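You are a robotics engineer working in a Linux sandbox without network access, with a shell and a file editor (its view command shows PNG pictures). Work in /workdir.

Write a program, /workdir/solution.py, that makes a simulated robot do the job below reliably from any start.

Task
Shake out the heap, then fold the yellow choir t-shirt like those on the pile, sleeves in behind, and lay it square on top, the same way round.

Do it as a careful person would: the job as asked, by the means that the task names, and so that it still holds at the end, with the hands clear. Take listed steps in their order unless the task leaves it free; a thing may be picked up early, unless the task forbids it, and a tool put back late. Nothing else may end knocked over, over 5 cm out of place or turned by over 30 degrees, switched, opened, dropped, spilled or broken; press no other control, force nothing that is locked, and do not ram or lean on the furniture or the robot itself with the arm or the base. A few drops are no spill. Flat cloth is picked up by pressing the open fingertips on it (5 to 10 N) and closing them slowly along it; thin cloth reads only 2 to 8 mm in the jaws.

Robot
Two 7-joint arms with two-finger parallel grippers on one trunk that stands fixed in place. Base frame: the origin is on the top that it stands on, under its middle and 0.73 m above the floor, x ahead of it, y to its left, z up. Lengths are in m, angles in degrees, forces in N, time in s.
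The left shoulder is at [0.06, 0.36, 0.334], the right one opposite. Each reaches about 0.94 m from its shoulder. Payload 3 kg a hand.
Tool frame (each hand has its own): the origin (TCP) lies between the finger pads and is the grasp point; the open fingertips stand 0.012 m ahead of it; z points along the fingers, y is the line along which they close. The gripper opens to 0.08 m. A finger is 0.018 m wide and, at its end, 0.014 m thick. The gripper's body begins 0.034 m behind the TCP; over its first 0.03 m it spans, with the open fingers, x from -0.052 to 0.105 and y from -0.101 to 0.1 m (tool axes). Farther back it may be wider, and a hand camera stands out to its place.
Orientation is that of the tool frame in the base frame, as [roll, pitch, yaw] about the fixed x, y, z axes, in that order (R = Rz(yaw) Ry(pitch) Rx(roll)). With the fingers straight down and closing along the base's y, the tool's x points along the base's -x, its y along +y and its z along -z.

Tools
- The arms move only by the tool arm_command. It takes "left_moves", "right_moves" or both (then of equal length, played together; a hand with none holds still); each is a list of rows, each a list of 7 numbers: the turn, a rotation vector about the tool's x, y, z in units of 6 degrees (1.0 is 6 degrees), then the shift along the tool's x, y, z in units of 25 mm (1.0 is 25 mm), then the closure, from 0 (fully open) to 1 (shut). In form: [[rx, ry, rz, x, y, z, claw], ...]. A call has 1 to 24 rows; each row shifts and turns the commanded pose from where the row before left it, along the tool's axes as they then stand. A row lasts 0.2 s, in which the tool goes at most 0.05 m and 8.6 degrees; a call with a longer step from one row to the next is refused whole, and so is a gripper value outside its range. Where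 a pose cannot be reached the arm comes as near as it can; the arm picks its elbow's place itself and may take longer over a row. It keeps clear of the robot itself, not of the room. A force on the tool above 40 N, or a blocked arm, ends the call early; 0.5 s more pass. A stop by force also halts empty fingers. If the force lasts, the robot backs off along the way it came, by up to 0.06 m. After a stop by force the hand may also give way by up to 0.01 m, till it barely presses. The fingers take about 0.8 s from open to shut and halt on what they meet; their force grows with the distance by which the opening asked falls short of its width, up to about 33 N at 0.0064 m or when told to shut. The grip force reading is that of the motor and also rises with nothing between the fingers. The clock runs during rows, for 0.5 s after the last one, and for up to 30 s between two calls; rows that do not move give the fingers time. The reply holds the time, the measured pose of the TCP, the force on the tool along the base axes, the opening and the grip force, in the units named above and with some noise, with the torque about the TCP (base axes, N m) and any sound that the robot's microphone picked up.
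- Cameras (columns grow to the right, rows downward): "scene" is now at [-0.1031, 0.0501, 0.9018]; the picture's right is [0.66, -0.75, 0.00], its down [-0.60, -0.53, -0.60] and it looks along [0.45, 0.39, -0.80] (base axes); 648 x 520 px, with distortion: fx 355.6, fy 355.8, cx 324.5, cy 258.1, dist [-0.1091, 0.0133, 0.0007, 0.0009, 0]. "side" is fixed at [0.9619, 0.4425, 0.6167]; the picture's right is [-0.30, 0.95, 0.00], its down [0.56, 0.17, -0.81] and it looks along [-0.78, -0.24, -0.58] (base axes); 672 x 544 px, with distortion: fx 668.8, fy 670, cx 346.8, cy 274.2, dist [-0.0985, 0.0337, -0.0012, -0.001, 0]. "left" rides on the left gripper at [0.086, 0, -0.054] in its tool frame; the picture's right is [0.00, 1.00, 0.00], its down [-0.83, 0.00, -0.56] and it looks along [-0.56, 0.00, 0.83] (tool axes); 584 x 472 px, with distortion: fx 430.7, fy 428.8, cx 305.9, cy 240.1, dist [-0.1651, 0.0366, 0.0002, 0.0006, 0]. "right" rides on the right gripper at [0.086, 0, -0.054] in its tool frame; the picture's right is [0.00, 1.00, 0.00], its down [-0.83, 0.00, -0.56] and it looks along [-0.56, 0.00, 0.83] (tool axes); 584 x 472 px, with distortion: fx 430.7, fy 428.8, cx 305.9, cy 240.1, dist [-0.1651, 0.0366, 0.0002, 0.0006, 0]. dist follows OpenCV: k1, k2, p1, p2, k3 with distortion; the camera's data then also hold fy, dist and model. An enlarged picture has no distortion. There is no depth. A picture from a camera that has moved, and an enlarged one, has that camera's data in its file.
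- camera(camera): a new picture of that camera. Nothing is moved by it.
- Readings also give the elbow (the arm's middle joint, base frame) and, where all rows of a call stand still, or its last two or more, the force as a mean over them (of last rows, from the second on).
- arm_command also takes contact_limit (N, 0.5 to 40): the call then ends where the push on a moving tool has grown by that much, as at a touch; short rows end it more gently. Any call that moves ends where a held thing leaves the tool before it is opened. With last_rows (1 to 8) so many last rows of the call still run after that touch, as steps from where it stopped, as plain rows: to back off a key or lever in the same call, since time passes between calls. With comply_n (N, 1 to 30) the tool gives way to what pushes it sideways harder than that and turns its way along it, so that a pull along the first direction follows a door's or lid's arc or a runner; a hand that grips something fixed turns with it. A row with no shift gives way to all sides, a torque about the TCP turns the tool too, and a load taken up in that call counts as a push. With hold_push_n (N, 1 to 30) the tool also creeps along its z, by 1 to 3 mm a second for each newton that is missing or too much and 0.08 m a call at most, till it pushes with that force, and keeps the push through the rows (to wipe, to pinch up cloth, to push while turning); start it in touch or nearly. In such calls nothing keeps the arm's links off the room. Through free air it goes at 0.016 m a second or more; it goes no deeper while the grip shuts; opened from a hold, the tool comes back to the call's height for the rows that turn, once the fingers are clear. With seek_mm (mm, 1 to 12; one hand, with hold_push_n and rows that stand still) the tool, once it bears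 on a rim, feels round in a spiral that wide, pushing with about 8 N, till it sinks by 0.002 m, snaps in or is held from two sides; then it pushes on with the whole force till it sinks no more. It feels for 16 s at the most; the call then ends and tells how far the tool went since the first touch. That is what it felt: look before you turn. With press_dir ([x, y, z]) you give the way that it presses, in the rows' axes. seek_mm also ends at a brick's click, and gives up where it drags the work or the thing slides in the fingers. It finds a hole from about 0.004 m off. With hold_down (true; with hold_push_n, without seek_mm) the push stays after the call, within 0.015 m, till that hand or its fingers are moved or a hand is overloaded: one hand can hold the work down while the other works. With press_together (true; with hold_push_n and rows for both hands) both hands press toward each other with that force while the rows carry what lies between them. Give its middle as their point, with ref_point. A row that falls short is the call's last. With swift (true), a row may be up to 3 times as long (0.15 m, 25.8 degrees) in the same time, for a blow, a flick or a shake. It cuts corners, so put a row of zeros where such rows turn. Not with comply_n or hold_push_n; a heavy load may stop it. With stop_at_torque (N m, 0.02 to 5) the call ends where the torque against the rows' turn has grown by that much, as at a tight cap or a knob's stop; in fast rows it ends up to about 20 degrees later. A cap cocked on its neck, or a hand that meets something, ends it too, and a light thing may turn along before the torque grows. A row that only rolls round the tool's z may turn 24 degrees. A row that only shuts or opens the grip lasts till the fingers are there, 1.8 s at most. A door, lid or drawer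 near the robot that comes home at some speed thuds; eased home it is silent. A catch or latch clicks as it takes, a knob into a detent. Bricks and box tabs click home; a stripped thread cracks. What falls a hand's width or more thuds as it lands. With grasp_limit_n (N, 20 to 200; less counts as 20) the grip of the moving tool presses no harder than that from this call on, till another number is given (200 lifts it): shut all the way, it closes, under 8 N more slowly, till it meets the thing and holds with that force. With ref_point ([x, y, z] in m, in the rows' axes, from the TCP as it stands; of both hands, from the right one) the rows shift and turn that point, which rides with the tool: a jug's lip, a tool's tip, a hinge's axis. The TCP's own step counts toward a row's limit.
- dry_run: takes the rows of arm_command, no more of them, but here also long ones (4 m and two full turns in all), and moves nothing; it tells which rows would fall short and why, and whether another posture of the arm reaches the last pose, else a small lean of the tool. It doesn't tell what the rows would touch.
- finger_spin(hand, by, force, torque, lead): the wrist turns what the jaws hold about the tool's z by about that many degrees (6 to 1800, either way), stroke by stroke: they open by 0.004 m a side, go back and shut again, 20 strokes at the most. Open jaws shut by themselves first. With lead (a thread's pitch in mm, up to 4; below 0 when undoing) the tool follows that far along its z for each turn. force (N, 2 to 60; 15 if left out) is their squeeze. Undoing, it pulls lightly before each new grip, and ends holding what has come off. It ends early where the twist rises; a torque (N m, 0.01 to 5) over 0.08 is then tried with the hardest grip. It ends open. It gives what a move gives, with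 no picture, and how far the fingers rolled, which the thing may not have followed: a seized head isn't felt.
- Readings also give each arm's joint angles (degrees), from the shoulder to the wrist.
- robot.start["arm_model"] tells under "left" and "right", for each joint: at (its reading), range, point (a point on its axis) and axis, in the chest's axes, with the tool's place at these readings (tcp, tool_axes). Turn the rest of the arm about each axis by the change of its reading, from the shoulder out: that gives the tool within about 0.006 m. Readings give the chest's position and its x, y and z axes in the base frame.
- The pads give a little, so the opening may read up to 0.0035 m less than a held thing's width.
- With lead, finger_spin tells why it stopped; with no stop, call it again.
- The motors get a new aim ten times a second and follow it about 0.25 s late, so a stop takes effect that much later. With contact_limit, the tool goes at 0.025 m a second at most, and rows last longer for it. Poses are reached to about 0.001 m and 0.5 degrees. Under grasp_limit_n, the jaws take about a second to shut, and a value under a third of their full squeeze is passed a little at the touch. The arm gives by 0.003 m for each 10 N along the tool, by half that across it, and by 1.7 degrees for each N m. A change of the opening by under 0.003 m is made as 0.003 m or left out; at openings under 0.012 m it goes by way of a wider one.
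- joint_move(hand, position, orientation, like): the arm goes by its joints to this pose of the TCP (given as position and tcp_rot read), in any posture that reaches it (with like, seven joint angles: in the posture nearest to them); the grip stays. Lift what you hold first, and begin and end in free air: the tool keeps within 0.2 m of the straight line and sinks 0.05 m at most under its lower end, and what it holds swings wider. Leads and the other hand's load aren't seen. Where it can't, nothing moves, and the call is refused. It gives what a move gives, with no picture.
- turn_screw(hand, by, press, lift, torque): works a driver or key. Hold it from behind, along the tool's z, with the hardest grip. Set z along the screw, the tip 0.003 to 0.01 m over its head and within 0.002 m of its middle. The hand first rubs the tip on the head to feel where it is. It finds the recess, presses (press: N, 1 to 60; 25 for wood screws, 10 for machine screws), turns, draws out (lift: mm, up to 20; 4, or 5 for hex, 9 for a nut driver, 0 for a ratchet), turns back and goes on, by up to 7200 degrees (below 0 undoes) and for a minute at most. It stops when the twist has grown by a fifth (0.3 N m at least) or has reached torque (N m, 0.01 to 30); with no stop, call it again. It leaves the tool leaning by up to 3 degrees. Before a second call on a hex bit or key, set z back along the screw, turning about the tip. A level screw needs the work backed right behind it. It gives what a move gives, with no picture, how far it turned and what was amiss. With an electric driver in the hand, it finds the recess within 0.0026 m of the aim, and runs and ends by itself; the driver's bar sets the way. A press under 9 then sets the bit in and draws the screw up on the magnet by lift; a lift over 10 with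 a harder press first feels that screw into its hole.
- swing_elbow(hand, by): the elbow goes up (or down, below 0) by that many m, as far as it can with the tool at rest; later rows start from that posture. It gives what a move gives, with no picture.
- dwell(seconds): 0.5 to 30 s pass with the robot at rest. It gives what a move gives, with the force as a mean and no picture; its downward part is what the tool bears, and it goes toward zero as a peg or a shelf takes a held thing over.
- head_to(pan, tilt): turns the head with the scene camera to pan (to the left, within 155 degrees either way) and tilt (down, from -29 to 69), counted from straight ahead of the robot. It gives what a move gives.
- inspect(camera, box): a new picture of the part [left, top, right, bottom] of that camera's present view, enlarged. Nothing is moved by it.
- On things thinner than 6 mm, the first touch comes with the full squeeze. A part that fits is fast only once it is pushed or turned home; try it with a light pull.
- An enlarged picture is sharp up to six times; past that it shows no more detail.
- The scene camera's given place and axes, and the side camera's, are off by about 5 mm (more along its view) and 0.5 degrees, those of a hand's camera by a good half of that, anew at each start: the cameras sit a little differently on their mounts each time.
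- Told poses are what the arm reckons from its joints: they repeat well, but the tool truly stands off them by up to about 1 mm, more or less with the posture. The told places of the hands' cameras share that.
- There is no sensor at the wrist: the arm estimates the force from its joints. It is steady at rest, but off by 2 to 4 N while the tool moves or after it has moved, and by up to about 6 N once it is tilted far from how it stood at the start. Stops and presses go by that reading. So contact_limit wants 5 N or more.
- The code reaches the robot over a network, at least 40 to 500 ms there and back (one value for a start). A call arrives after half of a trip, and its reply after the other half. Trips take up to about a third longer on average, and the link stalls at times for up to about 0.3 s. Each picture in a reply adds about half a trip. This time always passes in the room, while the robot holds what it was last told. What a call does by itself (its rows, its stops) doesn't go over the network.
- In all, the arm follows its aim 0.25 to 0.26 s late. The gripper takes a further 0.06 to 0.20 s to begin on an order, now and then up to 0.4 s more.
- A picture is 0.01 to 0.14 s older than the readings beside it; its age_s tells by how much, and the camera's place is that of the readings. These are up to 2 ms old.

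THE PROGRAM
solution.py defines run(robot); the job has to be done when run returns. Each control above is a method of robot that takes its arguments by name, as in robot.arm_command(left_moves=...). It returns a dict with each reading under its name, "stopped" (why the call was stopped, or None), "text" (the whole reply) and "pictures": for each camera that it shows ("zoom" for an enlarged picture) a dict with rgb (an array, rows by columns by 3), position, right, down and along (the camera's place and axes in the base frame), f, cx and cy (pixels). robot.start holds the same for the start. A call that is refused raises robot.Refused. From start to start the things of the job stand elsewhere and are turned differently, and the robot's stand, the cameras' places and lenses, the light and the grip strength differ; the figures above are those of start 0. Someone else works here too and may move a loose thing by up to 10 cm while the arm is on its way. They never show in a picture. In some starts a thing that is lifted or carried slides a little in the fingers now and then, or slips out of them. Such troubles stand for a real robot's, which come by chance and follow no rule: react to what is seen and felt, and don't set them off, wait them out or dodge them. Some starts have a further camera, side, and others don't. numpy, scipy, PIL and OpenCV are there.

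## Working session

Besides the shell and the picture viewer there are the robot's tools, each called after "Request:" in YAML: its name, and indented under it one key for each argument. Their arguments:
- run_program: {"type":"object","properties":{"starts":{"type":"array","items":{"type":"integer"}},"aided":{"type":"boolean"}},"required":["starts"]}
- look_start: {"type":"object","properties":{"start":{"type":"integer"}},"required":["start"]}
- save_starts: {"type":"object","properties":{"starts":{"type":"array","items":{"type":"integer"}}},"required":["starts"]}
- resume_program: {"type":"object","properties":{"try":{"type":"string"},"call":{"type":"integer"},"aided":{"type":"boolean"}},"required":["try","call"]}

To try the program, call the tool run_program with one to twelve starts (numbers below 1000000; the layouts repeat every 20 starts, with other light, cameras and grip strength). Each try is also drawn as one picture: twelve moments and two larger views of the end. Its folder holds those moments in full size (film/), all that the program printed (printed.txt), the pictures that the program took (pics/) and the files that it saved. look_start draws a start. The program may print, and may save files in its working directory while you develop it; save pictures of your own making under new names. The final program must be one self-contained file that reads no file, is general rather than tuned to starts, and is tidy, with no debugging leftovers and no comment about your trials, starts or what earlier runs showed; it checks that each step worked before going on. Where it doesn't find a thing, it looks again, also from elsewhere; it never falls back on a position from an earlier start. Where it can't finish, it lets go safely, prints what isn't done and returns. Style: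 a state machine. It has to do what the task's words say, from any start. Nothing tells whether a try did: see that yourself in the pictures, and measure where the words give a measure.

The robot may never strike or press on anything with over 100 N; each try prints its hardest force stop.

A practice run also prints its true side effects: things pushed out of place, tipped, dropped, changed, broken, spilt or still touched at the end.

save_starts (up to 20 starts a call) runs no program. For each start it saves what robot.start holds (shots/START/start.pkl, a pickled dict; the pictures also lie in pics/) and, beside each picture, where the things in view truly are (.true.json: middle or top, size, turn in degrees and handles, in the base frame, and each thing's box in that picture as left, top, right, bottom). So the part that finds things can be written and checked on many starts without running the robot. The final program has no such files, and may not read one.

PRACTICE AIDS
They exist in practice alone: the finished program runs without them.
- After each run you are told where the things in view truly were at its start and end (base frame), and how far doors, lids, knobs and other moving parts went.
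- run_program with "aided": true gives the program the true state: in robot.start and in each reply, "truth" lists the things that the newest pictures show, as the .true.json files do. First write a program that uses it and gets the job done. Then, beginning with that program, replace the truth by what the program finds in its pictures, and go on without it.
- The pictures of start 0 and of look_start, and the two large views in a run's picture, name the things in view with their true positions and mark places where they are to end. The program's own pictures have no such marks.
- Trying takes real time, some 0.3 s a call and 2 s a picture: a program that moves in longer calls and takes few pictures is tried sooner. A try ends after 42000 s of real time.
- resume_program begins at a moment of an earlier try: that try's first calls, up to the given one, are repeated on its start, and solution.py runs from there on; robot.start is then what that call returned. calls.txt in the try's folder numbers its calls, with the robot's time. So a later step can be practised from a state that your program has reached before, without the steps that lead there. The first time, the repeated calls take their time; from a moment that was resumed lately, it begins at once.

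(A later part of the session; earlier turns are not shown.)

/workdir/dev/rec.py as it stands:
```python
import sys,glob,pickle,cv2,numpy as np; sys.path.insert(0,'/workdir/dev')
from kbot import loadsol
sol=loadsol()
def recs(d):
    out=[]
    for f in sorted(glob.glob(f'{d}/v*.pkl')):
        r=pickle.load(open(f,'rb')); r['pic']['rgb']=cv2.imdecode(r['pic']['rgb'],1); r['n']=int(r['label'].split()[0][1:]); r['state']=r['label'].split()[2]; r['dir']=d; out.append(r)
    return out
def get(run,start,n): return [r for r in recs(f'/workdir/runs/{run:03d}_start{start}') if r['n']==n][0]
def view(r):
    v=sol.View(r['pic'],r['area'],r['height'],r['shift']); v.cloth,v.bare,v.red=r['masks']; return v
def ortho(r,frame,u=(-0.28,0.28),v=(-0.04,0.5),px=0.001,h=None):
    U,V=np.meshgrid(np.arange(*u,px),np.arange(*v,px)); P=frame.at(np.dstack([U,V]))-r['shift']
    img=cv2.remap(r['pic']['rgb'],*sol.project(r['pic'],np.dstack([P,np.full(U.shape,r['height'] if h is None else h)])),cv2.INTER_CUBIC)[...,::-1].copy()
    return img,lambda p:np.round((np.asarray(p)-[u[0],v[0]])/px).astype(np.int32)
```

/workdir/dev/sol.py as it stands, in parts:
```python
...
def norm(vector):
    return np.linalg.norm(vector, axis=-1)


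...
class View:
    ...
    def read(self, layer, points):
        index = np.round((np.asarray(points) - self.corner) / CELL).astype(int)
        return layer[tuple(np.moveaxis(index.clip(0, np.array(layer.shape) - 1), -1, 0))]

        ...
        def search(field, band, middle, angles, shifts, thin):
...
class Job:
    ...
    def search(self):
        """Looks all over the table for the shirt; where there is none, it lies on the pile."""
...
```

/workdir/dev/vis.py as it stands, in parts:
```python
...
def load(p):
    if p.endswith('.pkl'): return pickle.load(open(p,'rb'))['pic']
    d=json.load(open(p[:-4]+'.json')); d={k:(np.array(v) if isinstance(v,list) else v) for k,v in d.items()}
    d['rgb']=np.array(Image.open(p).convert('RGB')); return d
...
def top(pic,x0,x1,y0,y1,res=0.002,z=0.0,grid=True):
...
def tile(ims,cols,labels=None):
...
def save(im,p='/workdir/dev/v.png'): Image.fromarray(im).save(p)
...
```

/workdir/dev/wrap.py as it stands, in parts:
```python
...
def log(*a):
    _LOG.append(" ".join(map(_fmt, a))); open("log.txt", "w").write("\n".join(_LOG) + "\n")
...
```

View /workdir/dev/v.png

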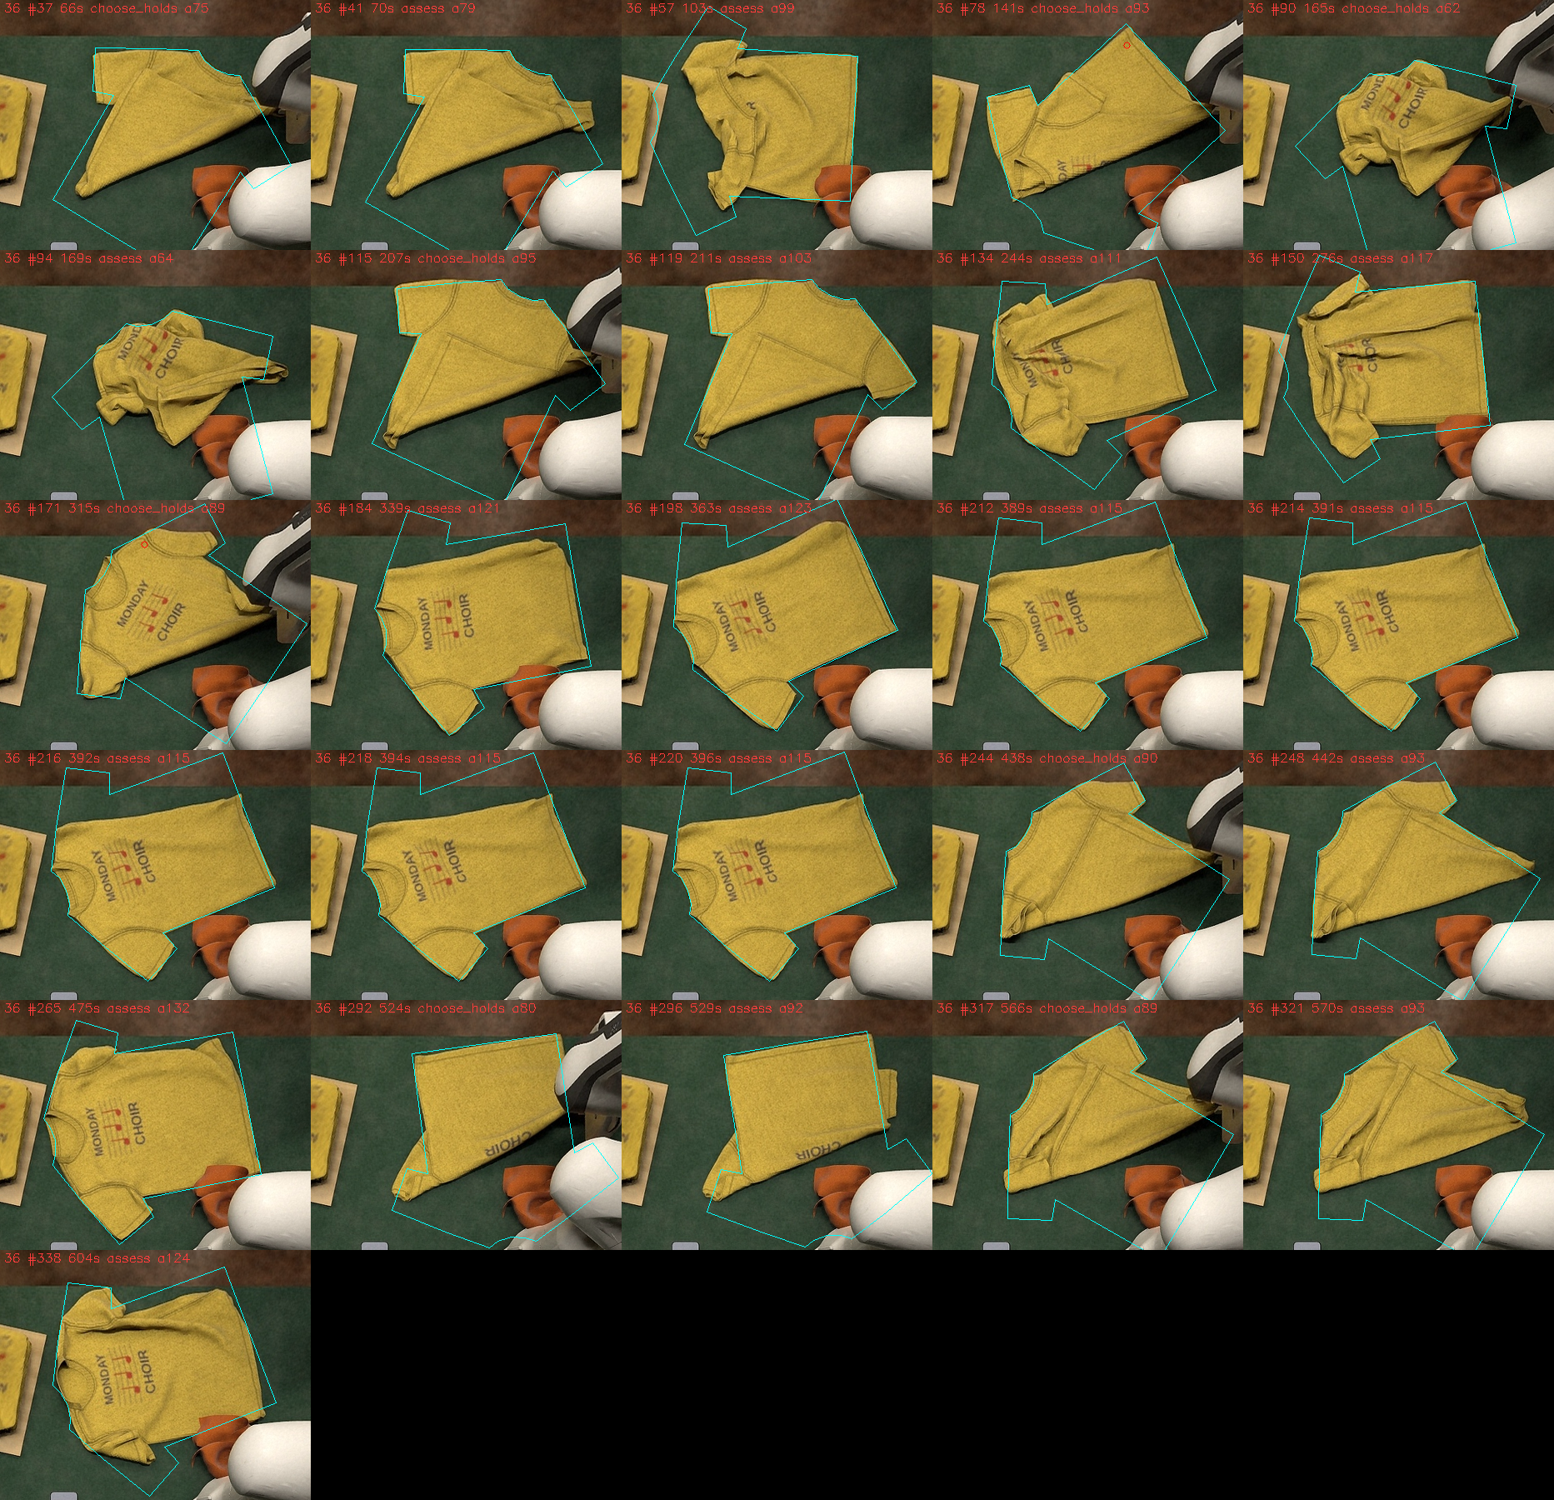

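```bash
cd /workdir/runs; grep -n -B9 -A3 "stopped in" 020_start29/log.txt | grep -v offset | cut -c1-330; echo; grep -n -B9 -A3 "stopped in" 020_start36/log.txt | grep -v "offset\|seen" | cut -c1-330; grep -h "stopped in" 020_start{20,24,30,32}/log.txt | cut -c1-250
```

```text
79-    seen (-0.1, 0.07, 0.4, 0.5) 1.0
80-== halve after #59 t=105.6 holding=[]
81-    pinch left [0.502, -0.139] yaw -165.0
82-    pinch right [0.214, -0.216] yaw 15.0
83-  #60 t=108.5 r=1814 a | l6 [0.5, -0.139, 0.108] F[-0.5, 0.5, 2.1] g35.3 e0.26,0.18 q3=6 | r6 [0.215, -0.217, 0.108] F[-1.5, -1.8, 0.3] g35.2 e0.02,-0.31 q3=40
84-  #61 t=110.5 r=1821 j | r0 [0.214, -0.217, 0.108] F[-0.2, -0.3, -2.0] g35.2 e0.06,-0.36 q3=2
87-  #64 t=114.4 r=1900 a | l4 [0.502, -0.139, 0.02] F[-0.5, 0.5, 1.2] g32.3 e0.28,0.16 q3=5 | r4 [0.214, -0.216, 0.02] F[0.0, -0.8, 0.2] g34.2 e0.19,-0.30 q3=29
88:  #65 t=116.0 r=1973 a | l9 [0.501, -0.14, 0.017] F[-0.8, 1.0, 1.5] g14.6 e0.28,0.16 q3=5 | r9 [0.215, -0.216, 0.017] F[0.5, -0.3, 6.4] g17.4 e0.19,-0.30 q3=28 stopped in row 5 (right hand): the force on the tool passed its limit at 56 N (the readings are from after the stop); the commanded pose is now the measured one
89-  #66 t=117.6 r=2024 a | l2 [0.497, -0.14, 0.04] F[-2.1, 1.4, 0.0] g47.6 e0.27,0.16 q3=5 | r2 [0.219, -0.216, 0.039] F[-0.5, -1.8, -2.0] g48.3 e0.15,-0.31 q3=36
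90-  #67 t=118.9 r=2039 a | l3 [0.496, -0.141, 0.019] F[-0.7, 0.3, 1.6] g47.6 e0.28,0.16 q3=6 | r3 [0.221, -0.214, 0.02] F[-0.5, -2.1, -0.3] g48.3 e0.19,-0.31 q3=29
91-  #68 t=121.9 r=2111 a | l11 [0.494, -0.142, 0.017] F[-0.4, 1.1, 7.1] g3.6 e0.28,0.16 q3=6 | r11 [0.221, -0.214, 0.017] F[-0.1, 0.0, 7.3] g3.9 e0.19,-0.30 q3=28
--
112-  #85 t=151.8 r=2901 a | l6 [0.465, 0.062, 0.376] F[-1.0, 0.1, 1.2] g4.8 e0.16,0.31 q3=19 | r6 [0.29, 0.037, 0.378] F[0.5, -0.9, -0.9] g7.7 e0.01,-0.40 q3=9
113-  #86 t=156.2 r=3184 a | l15 [0.434, 0.288, 0.249] F[-1.7, 0.3, 0.2] g4.8 e0.11,0.35 q3=6 | r15 [0.258, 0.265, 0.248] F[0.2, -1.1, -2.1] g7.5 e0.15,-0.22 q3=26
114-  #87 t=159.7 r=3331 a | l10 [0.457, 0.127, 0.076] F[-2.4, 2.1, 2.0] g4.8 e0.25,0.30 q3=14 | r10 [0.28, 0.101, 0.077] F[1.3, 0.8, -0.1] g7.5 e0.14,-0.19 q3=-9
115-  #88 t=160.8 r=3384 a | l2 [0.457, 0.127, 0.076] F[-1.9, 1.5, 1.8] g34.8 e0.25,0.30 q3=14 | r2 [0.28, 0.101, 0.077] F[0.5, 0.0, -0.6] g35.5 e0.14,-0.19 q3=-9
116-  #89 t=161.9 r=3417 a | l2 [0.458, 0.112, 0.148] F[-0.9, 0.8, 0.5] g34.8 e0.21,0.30 q3=16 | r2 [0.283, 0.087, 0.148] F[1.0, 0.8, -0.1] g35.5 e0.12,-0.25 q3=-1
117-== pat after #89 t=161.9 holding=[]
118-  #91 t=165.0 r=3432 j | l0 [0.441, 0.27, 0.28] F[-0.2, -0.5, -0.1] g34.8 e0.02,0.40 q3=-12
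119-  #92 t=168.1 r=3440 j | r0 [0.42, -0.55, 0.25] F[1.6, -0.8, -0.4] g35.5 e0.03,-0.39 q3=-22
120-  #93 t=169.4 r=3444 a | l3 [0.427, 0.26, 0.118] F[-0.7, 1.8, 1.0] g13.8 e0.13,0.34 q3=-12
121:  #94 t=172.6 r=3508 a | l2 [0.429, 0.258, 0.069] F[0.3, -0.1, 6.2] g13.8 e0.18,0.31 q3=-9 stopped in row 2 (left hand): the force on the tool changed by as much as was asked; the commanded pose now lies on the row's line, as far along as the tool got
122-  #95 t=173.7 r=3537 a | l2 [0.426, 0.261, 0.147] F[0.9, 0.0, -0.3] g34.7 e0.10,0.36 q3=-12
123-== check after #95 t=173.7 holding=[]
124-  #97 t=176.1 r=3547 j | l0 [0.39, 0.136, 0.301] F[-1.2, -0.4, -0.1] g34.7 e0.05,0.33 q3=27

230-    yoke 0.8 [0.461, -0.071] -124.0 print_up True red 197 seams 3.245 2.227 right at [0.115, 0.351]
232-    pinch left [0.516, -0.17] yaw -124.0
233-  #172 t=317.1 r=6490 a | l6 [0.514, -0.172, 0.112] F[-0.8, -0.6, -0.2] g34.7 e0.24,0.16 q3=4
235-  #174 t=319.2 r=6527 a | l4 [0.516, -0.17, 0.016] F[-0.8, 0.8, 1.5] g31.9 e0.27,0.14 q3=4
236-  #175 t=321.6 r=6573 a | l9 [0.517, -0.171, 0.015] F[-0.5, 0.8, 7.2] g3.9 e0.27,0.14 q3=4
237-== lay_by_side after #175 t=321.6 holding=['left', 'right']
238-  #176 t=323.9 r=6620 a | l7 [0.387, -0.024, 0.437] F[-0.1, -0.9, -1.1] g3.6 e0.07,0.34 q3=4 | r7 [0.458, -0.32, 0.459] F[-1.6, 0.1, -0.7] g3.9 e-0.02,-0.39 q3=-7
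239:  #177 t=327.5 r=6685 a | r2 [0.469, -0.381, 0.459] F[-2.3, 2.2, -2.2] g3.4 e-0.01,-0.39 q3=-12 stopped in row 2 (right hand): the force on the tool changed by as much as was asked; the commanded pose now lies on the row's line, as far along as the tool got
240-  #178 t=328.9 r=6709 a | l4 [0.387, -0.027, 0.438] F[0.5, -3.8, -1.0] g3.6 e0.07,0.34 q3=5 | r4 [0.469, -0.381, 0.459] F[-1.9, 3.2, -0.5] g3.4 e-0.01,-0.40 q3=-12
241-  #179 t=333.8 r=6800 a | l21 [0.427, -0.016, 0.029] F[0.1, -3.2, -0.3] g3.6 e0.24,0.21 q3=7 | r21 [0.507, -0.372, 0.028] F[-2.9, 2.4, -0.1] g2.2 e0.26,-0.32 q3=-13
242-  #180 t=334.8 r=6821 a | l2 [0.426, -0.014, 0.027] F[0.5, -0.6, -0.3] g34.7 e0.24,0.21 q3=7 | r2 [0.508, -0.373, 0.028] F[0.1, 0.6, 0.3] g35.3 e0.26,-0.32 q3=-13
--
322-== assess after #219 t=395.6 holding=[]
323-    look True area 0.115 edge 0.534 shift [-0.007, 0.002]
324-    yoke 1.0 [0.304, 0.013] -69.0 print_up True red 208 seams 2.135 2.457 right at [-0.094, 0.567]
325-== take_hem after #220 t=395.6 holding=[]
326-  #221 t=396.9 r=7498 a | r1 [0.42, -0.55, 0.25] F[0.5, -1.2, 1.0] g34.7 e0.03,-0.39 q3=-23
327-    pinch right [0.329, -0.438] yaw -18.825
328-  #222 t=399.7 r=7502 a | r7 [0.33, -0.438, 0.11] F[-1.5, -0.3, -1.9] g34.7 e0.07,-0.36 q3=4
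330-  #224 t=401.3 r=7511 a | r4 [0.332, -0.438, 0.019] F[-0.7, 0.7, -0.4] g34.7 e0.21,-0.41 q3=2
331:  #225 t=403.3 r=7533 a | r9 [0.334, -0.438, 0.015] F[-1.0, 0.7, 4.6] g2.5 e0.21,-0.41 q3=3 stopped in row 7 (right hand): the force on the tool passed its limit at 52 N (the readings are from after the stop); the commanded pose is now the measured one
332-  #226 t=405.0 r=7547 a | r2 [0.334, -0.432, 0.04] F[-0.6, 1.0, -0.7] g47.3 e0.18,-0.40 q3=4
333-  #227 t=406.3 r=7553 a | r3 [0.336, -0.432, 0.018] F[1.0, 0.8, 0.8] g47.3 e0.21,-0.41 q3=3
334-  #228 t=409.1 r=7586 a | r11 [0.337, -0.432, 0.016] F[0.3, 0.6, 1.6] g3.1 e0.21,-0.41 q3=2
--
388-== halve after #265 t=474.9 holding=[]
389-    pinch left [0.489, -0.154] yaw -169.0
390-    pinch right [0.209, -0.209] yaw 11.0
391-  #266 t=477.7 r=8405 a | l6 [0.488, -0.153, 0.108] F[-0.9, 1.5, -0.9] g35.6 e0.26,0.17 q3=5 | r6 [0.207, -0.209, 0.112] F[-1.8, 0.5, 0.1] g34.7 e0.00,-0.32 q3=42
392-  #267 t=479.7 r=8409 j | r0 [0.208, -0.209, 0.112] F[-1.0, 0.6, 0.0] g34.7 e0.06,-0.36 q3=1
395-  #270 t=484.4 r=8434 a | l4 [0.49, -0.155, 0.019] F[-0.8, 0.7, -0.1] g32.5 e0.28,0.15 q3=5 | r4 [0.209, -0.209, 0.019] F[-0.7, 0.7, 1.5] g33.9 e-0.06,-0.13 q3=112
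396-  #271 t=486.9 r=8469 a | l9 [0.488, -0.156, 0.017] F[-0.9, 1.3, 7.0] g2.5 e0.28,0.15 q3=6 | r9 [0.208, -0.21, 0.017] F[0.2, -0.6, 7.9] g3.9 e-0.06,-0.13 q3=113
397:  #272 t=489.8 r=8510 a | l24 [0.481, -0.14, 0.172] F[-1.6, -0.1, -0.8] g2.5 e0.23,0.19 q3=5 | r24 [0.223, -0.219, 0.172] F[-0.5, 0.6, -0.7] g3.9 e-0.15,-0.22 q3=68 the right upper arm leant on something, up to 59 N stopped in row 6 (right hand): the arm was blocked (upper arm on something outside); the commanded pose is now
398:   TROUBLE Overload('stopped in row 6 (right hand): the arm was blocked (upper arm on something outside); the commanded pose is now the measured one')
399-== recover after #272 t=489.8 holding=['left', 'right']
400-  #273 t=490.8 r=8523 a | l2 [0.481, -0.141, 0.173] F[-1.8, -0.1, -1.8] g35.6 e0.23,0.19 q3=5
401-  #274 t=493.2 r=8547 j | l0 [0.44, 0.27, 0.28] F[0.5, -0.9, -0.4] g35.6 e0.02,0.40 q3=-11
402-== hang after #274 t=493.2 holding=['right']
403:  #275 t=495.4 r=8573 a | r7 [0.26, -0.193, 0.227] F[-1.3, 0.8, -0.4] g3.9 e-0.15,-0.23 q3=58 the right upper arm leant on something, up to 89 N stopped in row 3 (right hand): the arm was blocked (upper arm on something outside); the commanded pose is now the measured one
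404:   TROUBLE Overload('stopped in row 3 (right hand): the arm was blocked (upper arm on something outside); the commanded pose is now the measured one')
405-== recover after #275 t=495.4 holding=['right']
406-  #276 t=496.5 r=8583 a | l2 [0.44, 0.27, 0.28] F[0.8, 0.5, -1.5] g35.6 e0.02,0.40 q3=-11
407-== hang after #276 t=496.5 holding=['right']
  #90 t=160.9 r=3313 a | l2 [0.386, 0.274, 0.07] F[2.4, 1.5, 2.0] g13.9 e0.16,0.33 q3=-11 stopped in row 2 (left hand): the force on the tool changed by as much as was asked; the commanded pose now lies on the row's line, as far along as the tool got
  #111 t=205.5 r=4871 a | l2 [0.381, 0.288, 0.065] F[0.2, -1.2, 3.9] g14.3 e0.16,0.33 q3=-12 stopped in row 2 (left hand): the force on the tool changed by as much as was asked; the commanded pose now lies on the row's line, as far along as the tool 
  #118 t=214.6 r=5013 a | l2 [0.338, 0.224, 0.066] F[0.7, -1.2, 3.9] g56.4 e0.15,0.32 q3=6 stopped in row 2 (left hand): the force on the tool changed by as much as was asked; the commanded pose now lies on the row's line, as far along as the tool go
  #228 t=416.6 r=7723 a | l2 [0.383, 0.288, 0.07] F[0.1, -0.6, 5.3] g13.9 e0.16,0.33 q3=-13 stopped in row 2 (left hand): the force on the tool changed by as much as was asked; the commanded pose now lies on the row's line, as far along as the tool g
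  #139 t=252.7 r=5254 a | l2 [0.424, 0.258, 0.07] F[0.2, 0.2, 4.8] g5.1 e0.18,0.31 q3=-9 stopped in row 2 (left hand): the force on the tool changed by as much as was asked; the commanded pose now lies on the row's line, as far along as the tool got
```

```bash
cd /workdir/dev; python3 - <<'E'
import pickle,glob,numpy as np
S=pickle.load(open('/workdir/shots/0/start.pkl','rb'))
print([j['range'] for j in S['arm_model']['right']['joints']] if 'joints' in S['arm_model']['right'] else S['arm_model']['right'])
for d in sorted(glob.glob('/workdir/runs/0[12][089]_start*')):
    try: C=pickle.load(open(d+'/calls.pkl','rb'))
    except: continue
    for i,c in enumerate(C):
        r=c[3]; st=r.get('stopped') or ''
        for h in('left','right'):
            if c[1]=='arm_command' and h+'_moves' in c[2] and r[h+'_position'][2]<0.03:
                dist=np.hypot(r[h+'_position'][0]-0.06,abs(r[h+'_position'][1])-0.36) if (r[h+'_position'][1]<0)==(h=='right') else 1
                if ('passed its limit' in st and h in st) or (dist<0.3 and 'hold_push_n' in c[2]):
                    print(d[-11:],c[0],h[0],np.round(r[h+'_position'],3),'d%.3f'%dist,r[h+'_tcp_rot'],r[h+'_joint angles'],'F',r[h+'_contact_force'][2],st[st.find(' at '):][:8])
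E
```

```text
{'at': [38.54, 22.71, 5.24, 91.01, -2.2, 66.29, 44.21], 'range': [[-164.0, 164.0], [-99.0, 99.0], [-164.0, 164.0], [6.0, 174.0], [-164.0, 164.0], [-33.0, 179.0], [-209.0, 119.0]], 'point': [[0.06, -0.36, 0.0], [0.06, -0.36, 0.0], [0.1554, -0.284, 0.2915], [0.21, -0.2309, 0.2598], [0.4879, 0.0354, 0.1815], [0.4879, 0.0354, 0.1815], [0.551, 0.097, 0.0746]], 'axis': [[0.0, 0.0, 1.0], [-0.623, 0.7822, 0.0], [0.302, 0.2406, 0.9224], [-0.6863, 0.7264, 0.0353], [0.6562, 0.6394, -0.4007], [-0.6979, 0.7162, 0.0002], [0.001, 0.0012, -1.0]], 'slides': [False, False, False, False, False, False, False], 'tcp': [0.5511, 0.0971, -0.0254], 'tool_axes': [[-1.0, -0.0008, -0.001], [-0.0008, 1.0, 0.0012], [0.001, 0.0012, -1.0]]}
018_start13 185 r [ 0.234 -0.253  0.017] d0.204 [179.9, -29.3, -170.4] [27.4, 12.2, 1.7, 168.2, 19.3, 28.8, 0.2] F 13.1 
018_start13 200 r [ 0.319 -0.223  0.018] d0.293 [-179.9, 3.7, 2.8] [26.6, 15.2, 7.2, 167.9, 26.6, 0.2, -175.8] F 5.9 
018_start18 117 r [ 0.297 -0.459  0.018] d0.257 [-179.8, -13.2, 154.8] [-24.9, 12.3, 1.7, 169.5, -0.3, 11.5, 2.4] F 2.7 
/018_start4 58 r [ 0.33  -0.391  0.018] d0.272 [179.9, -9.4, 170.8] [-13.5, 13.2, 4.3, 169.1, -7.3, 7.2, 7.2] F 5.1 
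/018_start4 156 r [ 0.24  -0.215  0.017] d0.231 [-179.9, -22.0, -171.4] [36.4, 11.9, 2.3, 168.3, 29.1, 21.6, 1.1] F 11.7 
019_start22 148 r [ 0.213 -0.206  0.017] d0.218 [179.7, -22.3, -175.5] [51.1, 11.5, -4.2, 169.6, 46.3, 22.2, -4.1] F 6.1 
019_start25 211 r [ 0.216 -0.264  0.018] d0.184 [-179.8, -33.2, -172.8] [26.8, 12.4, 0.8, 169.1, 20.6, 31.8, -0.4] F 6.5 
019_start33 139 r [ 0.208 -0.239  0.018] d0.191 [179.9, -29.8, -173.3] [31.3, 11.6, 3.9, 170.3, 29.0, 27.9, -0.6] F 3.2 
019_start33 140 r [ 0.208 -0.239  0.017] d0.191 [179.9, -29.9, -173.3] [31.3, 11.6, 3.9, 170.2, 28.8, 28.0, -0.5] F 5.4  at 49 N
019_start33 151 r [ 0.205 -0.238  0.017] d0.190 [179.8, -30.1, -173.3] [31.6, 11.5, 4.2, 170.4, 29.8, 28.1, -0.8] F 4.5 
019_start33 166 r [ 0.319 -0.216  0.018] d0.296 [179.9, 3.1, 2.7] [28.2, 15.3, 6.3, 167.8, 24.1, -0.3, -172.4] F 5.8 
019_start38 64 r [ 0.225 -0.214  0.018] d0.220 [179.8, -24.6, -167.4] [42.1, 11.6, -1.2, 168.6, 29.4, 24.6, -1.1] F 3.6 
019_start39 64 r [ 0.208 -0.211  0.018] d0.210 [179.9, -26.7, -164.9] [46.5, 11.6, -2.5, 168.9, 30.4, 26.5, -1.7] F 1.2 
019_start39 163 r [ 0.21  -0.207  0.017] d0.214 [-179.9, -22.8, -176.7] [50.0, 11.4, -2.9, 169.9, 46.6, 22.3, -3.1] F 8.0 
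019_start39 232 r [ 0.226 -0.238  0.017] d0.206 [179.8, -29.6, -160.7] [30.1, 12.4, 3.7, 167.8, 13.5, 29.2, 1.1] F 9.9  at 50 N
019_start39 235 r [ 0.23  -0.235  0.018] d0.211 [179.4, -28.2, -160.6] [29.6, 12.2, 4.2, 167.8, 14.0, 28.0, 0.7] F 6.4 
020_start20 64 r [ 0.22  -0.218  0.016] d0.214 [-180.0, -21.1, -166.0] [6.1, 12.5, 28.2, 172.6, 5.4, 16.2, 15.2] F 10.0 
020_start29 65 r [ 0.215 -0.216  0.017] d0.211 [-180.0, -21.9, -165.4] [7.4, 12.3, 28.1, 172.6, 6.9, 17.1, 14.4] F 6.4  at 56 N
020_start29 68 r [ 0.221 -0.214  0.017] d0.217 [-180.0, -20.6, -165.2] [7.1, 12.5, 27.7, 172.4, 4.8, 15.9, 15.6] F 7.3 
020_start30 82 r [ 0.226 -0.224  0.017] d0.214 [-179.9, -21.0, -168.5] [-1.8, 13.0, 31.5, 172.7, -0.9, 16.1, 19.7] F 6.8 
020_start30 203 r [ 0.246 -0.216  0.017] d0.235 [179.8, -17.5, -163.0] [32.8, 11.6, 6.1, 170.3, 21.1, 15.4, 0.9] F 6.4 
020_start32 114 r [ 0.221 -0.225  0.017] d0.210 [-179.8, -23.1, -161.0] [36.4, 11.0, 3.4, 171.0, 20.5, 21.0, 0.2] F 7.5 
020_start36 140 r [ 0.186 -0.109  0.016] d0.280 [-179.6, -5.9, -156.4] [51.0, 14.8, 13.6, 169.8, 15.2, 0.6, 25.4] F 2.6 
020_start36 225 r [ 0.334 -0.438  0.015] d0.284 [179.6, -5.7, 161.2] [-19.3, 14.8, 2.6, 169.0, -0.3, 1.9, 2.4] F 4.6  at 52 N
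020_start36 228 r [ 0.337 -0.432  0.016] d0.286 [179.8, -6.0, 161.2] [-17.8, 14.6, 2.4, 168.7, -0.6, 2.7, 3.9] F 1.6 
020_start36 271 r [ 0.208 -0.21   0.017] d0.211 [-179.9, -20.1, -168.8] [-46.1, -45.3, 112.9, 166.4, 84.4, 58.4, -28.8] F 7.9 
```

```bash
cd /workdir/dev; cat > alphas.py <<'E'
import sys,re; sys.path.insert(0,'/workdir/dev')
from rec import *
from vis import top,tile,save
ims=[];labs=[]; res=0.0019
px=lambda p:(int((0.10-p[1])/res),int((0.60-p[0])/res))
for d in [x for a in sys.argv[1:] for x in sorted(glob.glob(f'/workdir/runs/{a}_start*'))]:
    C=pickle.load(open(d+'/calls.pkl','rb')); L=open(d+'/log.txt').read(); R=[r for r in recs(d) if r['area'][0][0]==0.06]
    for m in re.finditer(r"== lay_by_shoulders after #(\d+)",L):
        n=int(m[1]); rd=[c for c in C if c[0]==n][0][3]; P=[np.array(rd[h+'_position'][:2]) for h in sol.HANDS]
        a=[r for r in R if r['n']<n][-1]; b=[r for r in R if r['n']>n]
        if not b: continue
        b=b[0]; n2=int(re.search(r"== \w+ after #(\d+)",L[m.end():])[1]); r2=[c for c in C if c[0]==n2-1][0][3]; Q=[np.array(r2[h+'_position'][:2]) for h in sol.HANDS]
        F=[r2[h+'_contact_force'] for h in sol.HANDS]
        print(d[-11:],n,'span %.3f -> %.3f'%(np.linalg.norm(P[0]-P[1]),np.linalg.norm(Q[0]-Q[1])),'gaps',[round(x[h+'_finger_gap']*1000,1) for x in(rd,r2) for h in sol.HANDS],'end',np.round(Q,3).tolist(),'dur',[round(c2[3]['time_s']-c1[3]['time_s'],1) for c1,c2 in zip(C,C[1:]) if n<c2[0]<=n2 and c2[1]=='arm_command'])
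        for r,M in((a,P),(b,Q)):
            im=top(r['pic'],0.08,0.60,-0.50,0.10,res=res,z=0.003,grid=False)
            for p,c in zip(M,((255,0,0),(0,0,255))): cv2.circle(im,px(p-r['shift']),4,c,2)
            ims.append(im); labs.append(d[-11:]+f" #{r['n']}")
save(tile(ims,6,labs))
E
python3 alphas.py 019 020
```

```text
Traceback (most recent call last):
  File "/workdir/dev/alphas.py", line 14, in <module>
    print(d[-11:],n,'span %.3f -> %.3f'%(np.linalg.norm(P[0]-P[1]),np.linalg.norm(Q[0]-Q[1])),'gaps',[round(x[h+'_finger_gap']*1000,1) for x in(rd,r2) for h in sol.HANDS],'end',np.round(Q,3).tolist(),'dur',[round(c2[3]['time_s']-c1[3]['time_s'],1) for c1,c2 in zip(C,C[1:]) if n<c2[0]<=n2 and c2[1]=='arm_command'])
                                                                                                                                                                                                                                     ~~~~~^^^^^^^^^^
KeyError: 'time_s'
```

View /workdir/dev/v.png

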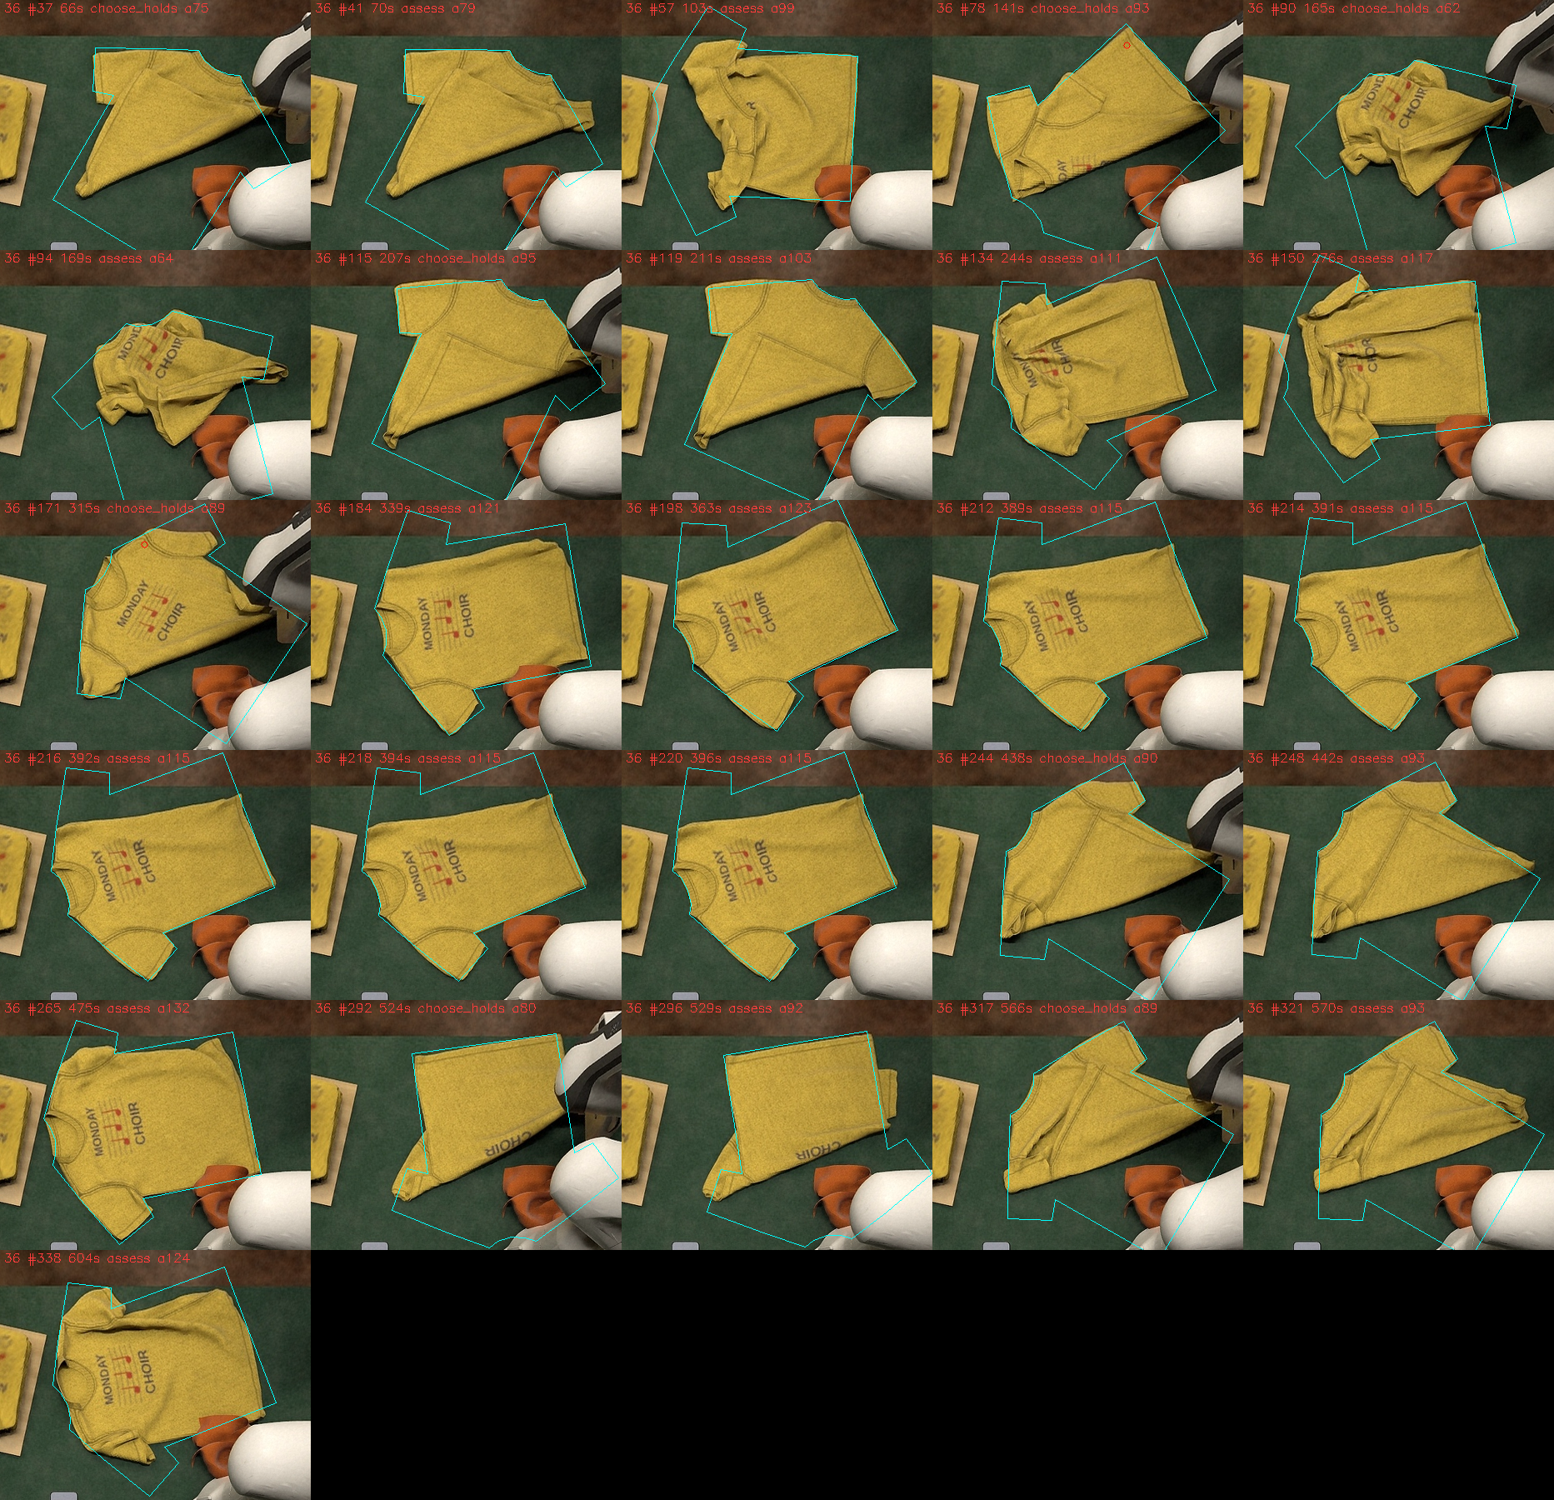

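```bash
cd /workdir/dev; python3 - <<'E'
s=open('alphas.py').read()
s=s.replace("C=pickle.load(open(d+'/calls.pkl','rb'));","C=[c for c in pickle.load(open(d+'/calls.pkl','rb')) if 'time_s' in c[3]];").replace("[c for c in C if c[0]==n2-1][0][3]","[c for c in C if c[0]<n2][-1][3]")
open('alphas.py','w').write(s)
E
python3 alphas.py 019 020 && cp v.png va.png
```

```text
019_start22 104 span 0.233 -> 0.236 gaps [5.1, 4.2, 4.2, 4.2] end [[0.446, 0.001], [0.213, -0.04]] dur [3.9, 2.9, 6.8, 0.8, 1.0]
019_start25 49 span 0.222 -> 0.226 gaps [3.0, 1.6, 2.8, 1.6] end [[0.449, -0.048], [0.227, -0.087]] dur [3.6, 2.4, 6.1, 1.2, 1.1]
019_start25 167 span 0.221 -> 0.226 gaps [2.3, 2.8, 1.6, 2.3] end [[0.452, -0.047], [0.23, -0.086]] dur [3.9, 2.3, 6.1, 1.1, 1.1]
019_start38 48 span 0.243 -> 0.247 gaps [3.1, 2.3, 2.6, 2.3] end [[0.456, 0.002], [0.213, -0.041]] dur [3.6, 2.5, 6.1, 1.2, 1.1]
019_start39 48 span 0.245 -> 0.250 gaps [2.8, 2.4, 2.4, 2.2] end [[0.452, 0.002], [0.206, -0.04]] dur [3.6, 2.1, 5.7, 1.6, 0.9]
019_start39 119 span 0.244 -> 0.248 gaps [7.6, 4.2, 2.4, 4.0] end [[0.453, 0.002], [0.209, -0.041]] dur [3.7, 2.2, 6.0, 0.8, 1.0]
019_start39 216 span 0.233 -> 0.238 gaps [2.8, 2.2, 2.6, 2.0] end [[0.451, 0.001], [0.216, -0.04]] dur [3.4, 2.2, 5.6, 0.8, 1.0]
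020_start20 48 span 0.243 -> 0.247 gaps [3.5, 2.2, 3.3, 2.2] end [[0.454, 0.009], [0.214, -0.047]] dur [3.6, 2.2, 5.9, 0.9, 1.0]
020_start24 175 span 0.244 -> 0.248 gaps [2.4, 2.4, 2.4, 2.4] end [[0.454, 0.003], [0.212, -0.053]] dur [3.5, 2.3, 5.8, 1.0, 1.1]
020_start29 49 span 0.245 -> 0.251 gaps [2.5, 2.3, 2.3, 2.2] end [[0.455, 0.008], [0.211, -0.047]] dur [3.6, 2.3, 6.2, 0.9, 1.1]
020_start30 159 span 0.246 -> 0.246 gaps [2.2, 2.9, 2.2, 2.9] end [[0.458, 0.008], [0.218, -0.046]] dur [3.1, 2.4, 6.4, 1.1, 1.1]
020_start32 98 span 0.231 -> 0.236 gaps [5.7, 5.4, 2.7, 4.6] end [[0.447, 0.006], [0.216, -0.046]] dur [4.3, 3.1, 5.9, 0.9, 1.1]
020_start36 47 span 0.247 -> 0.249 gaps [2.5, 3.9, 2.5, 2.5] end [[0.455, -0.004], [0.213, -0.058]] dur [3.1, 2.2, 6.5, 1.8, 1.1]
020_start36 125 span 0.202 -> 0.209 gaps [5.9, 2.5, 3.4, 2.5] end [[0.428, -0.007], [0.224, -0.054]] dur [3.2, 2.2, 6.7, 1.0]
020_start36 140 span 0.247 -> 0.253 gaps [7.3, 2.8, 3.6, 2.5] end [[0.449, -0.002], [0.202, -0.058]] dur [3.1, 2.2, 5.7, 1.0, 1.0]
020_start36 255 span 0.245 -> 0.252 gaps [2.8, 3.1, 2.5, 2.8] end [[0.453, -0.002], [0.207, -0.059]] dur [3.5, 2.2, 5.8, 1.0, 1.0]
020_start36 328 span 0.245 -> 0.249 gaps [2.0, 2.2, 2.0, 2.2] end [[0.454, -0.003], [0.21, -0.058]] dur [3.5, 2.3, 5.7, 1.2, 1.0]
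```

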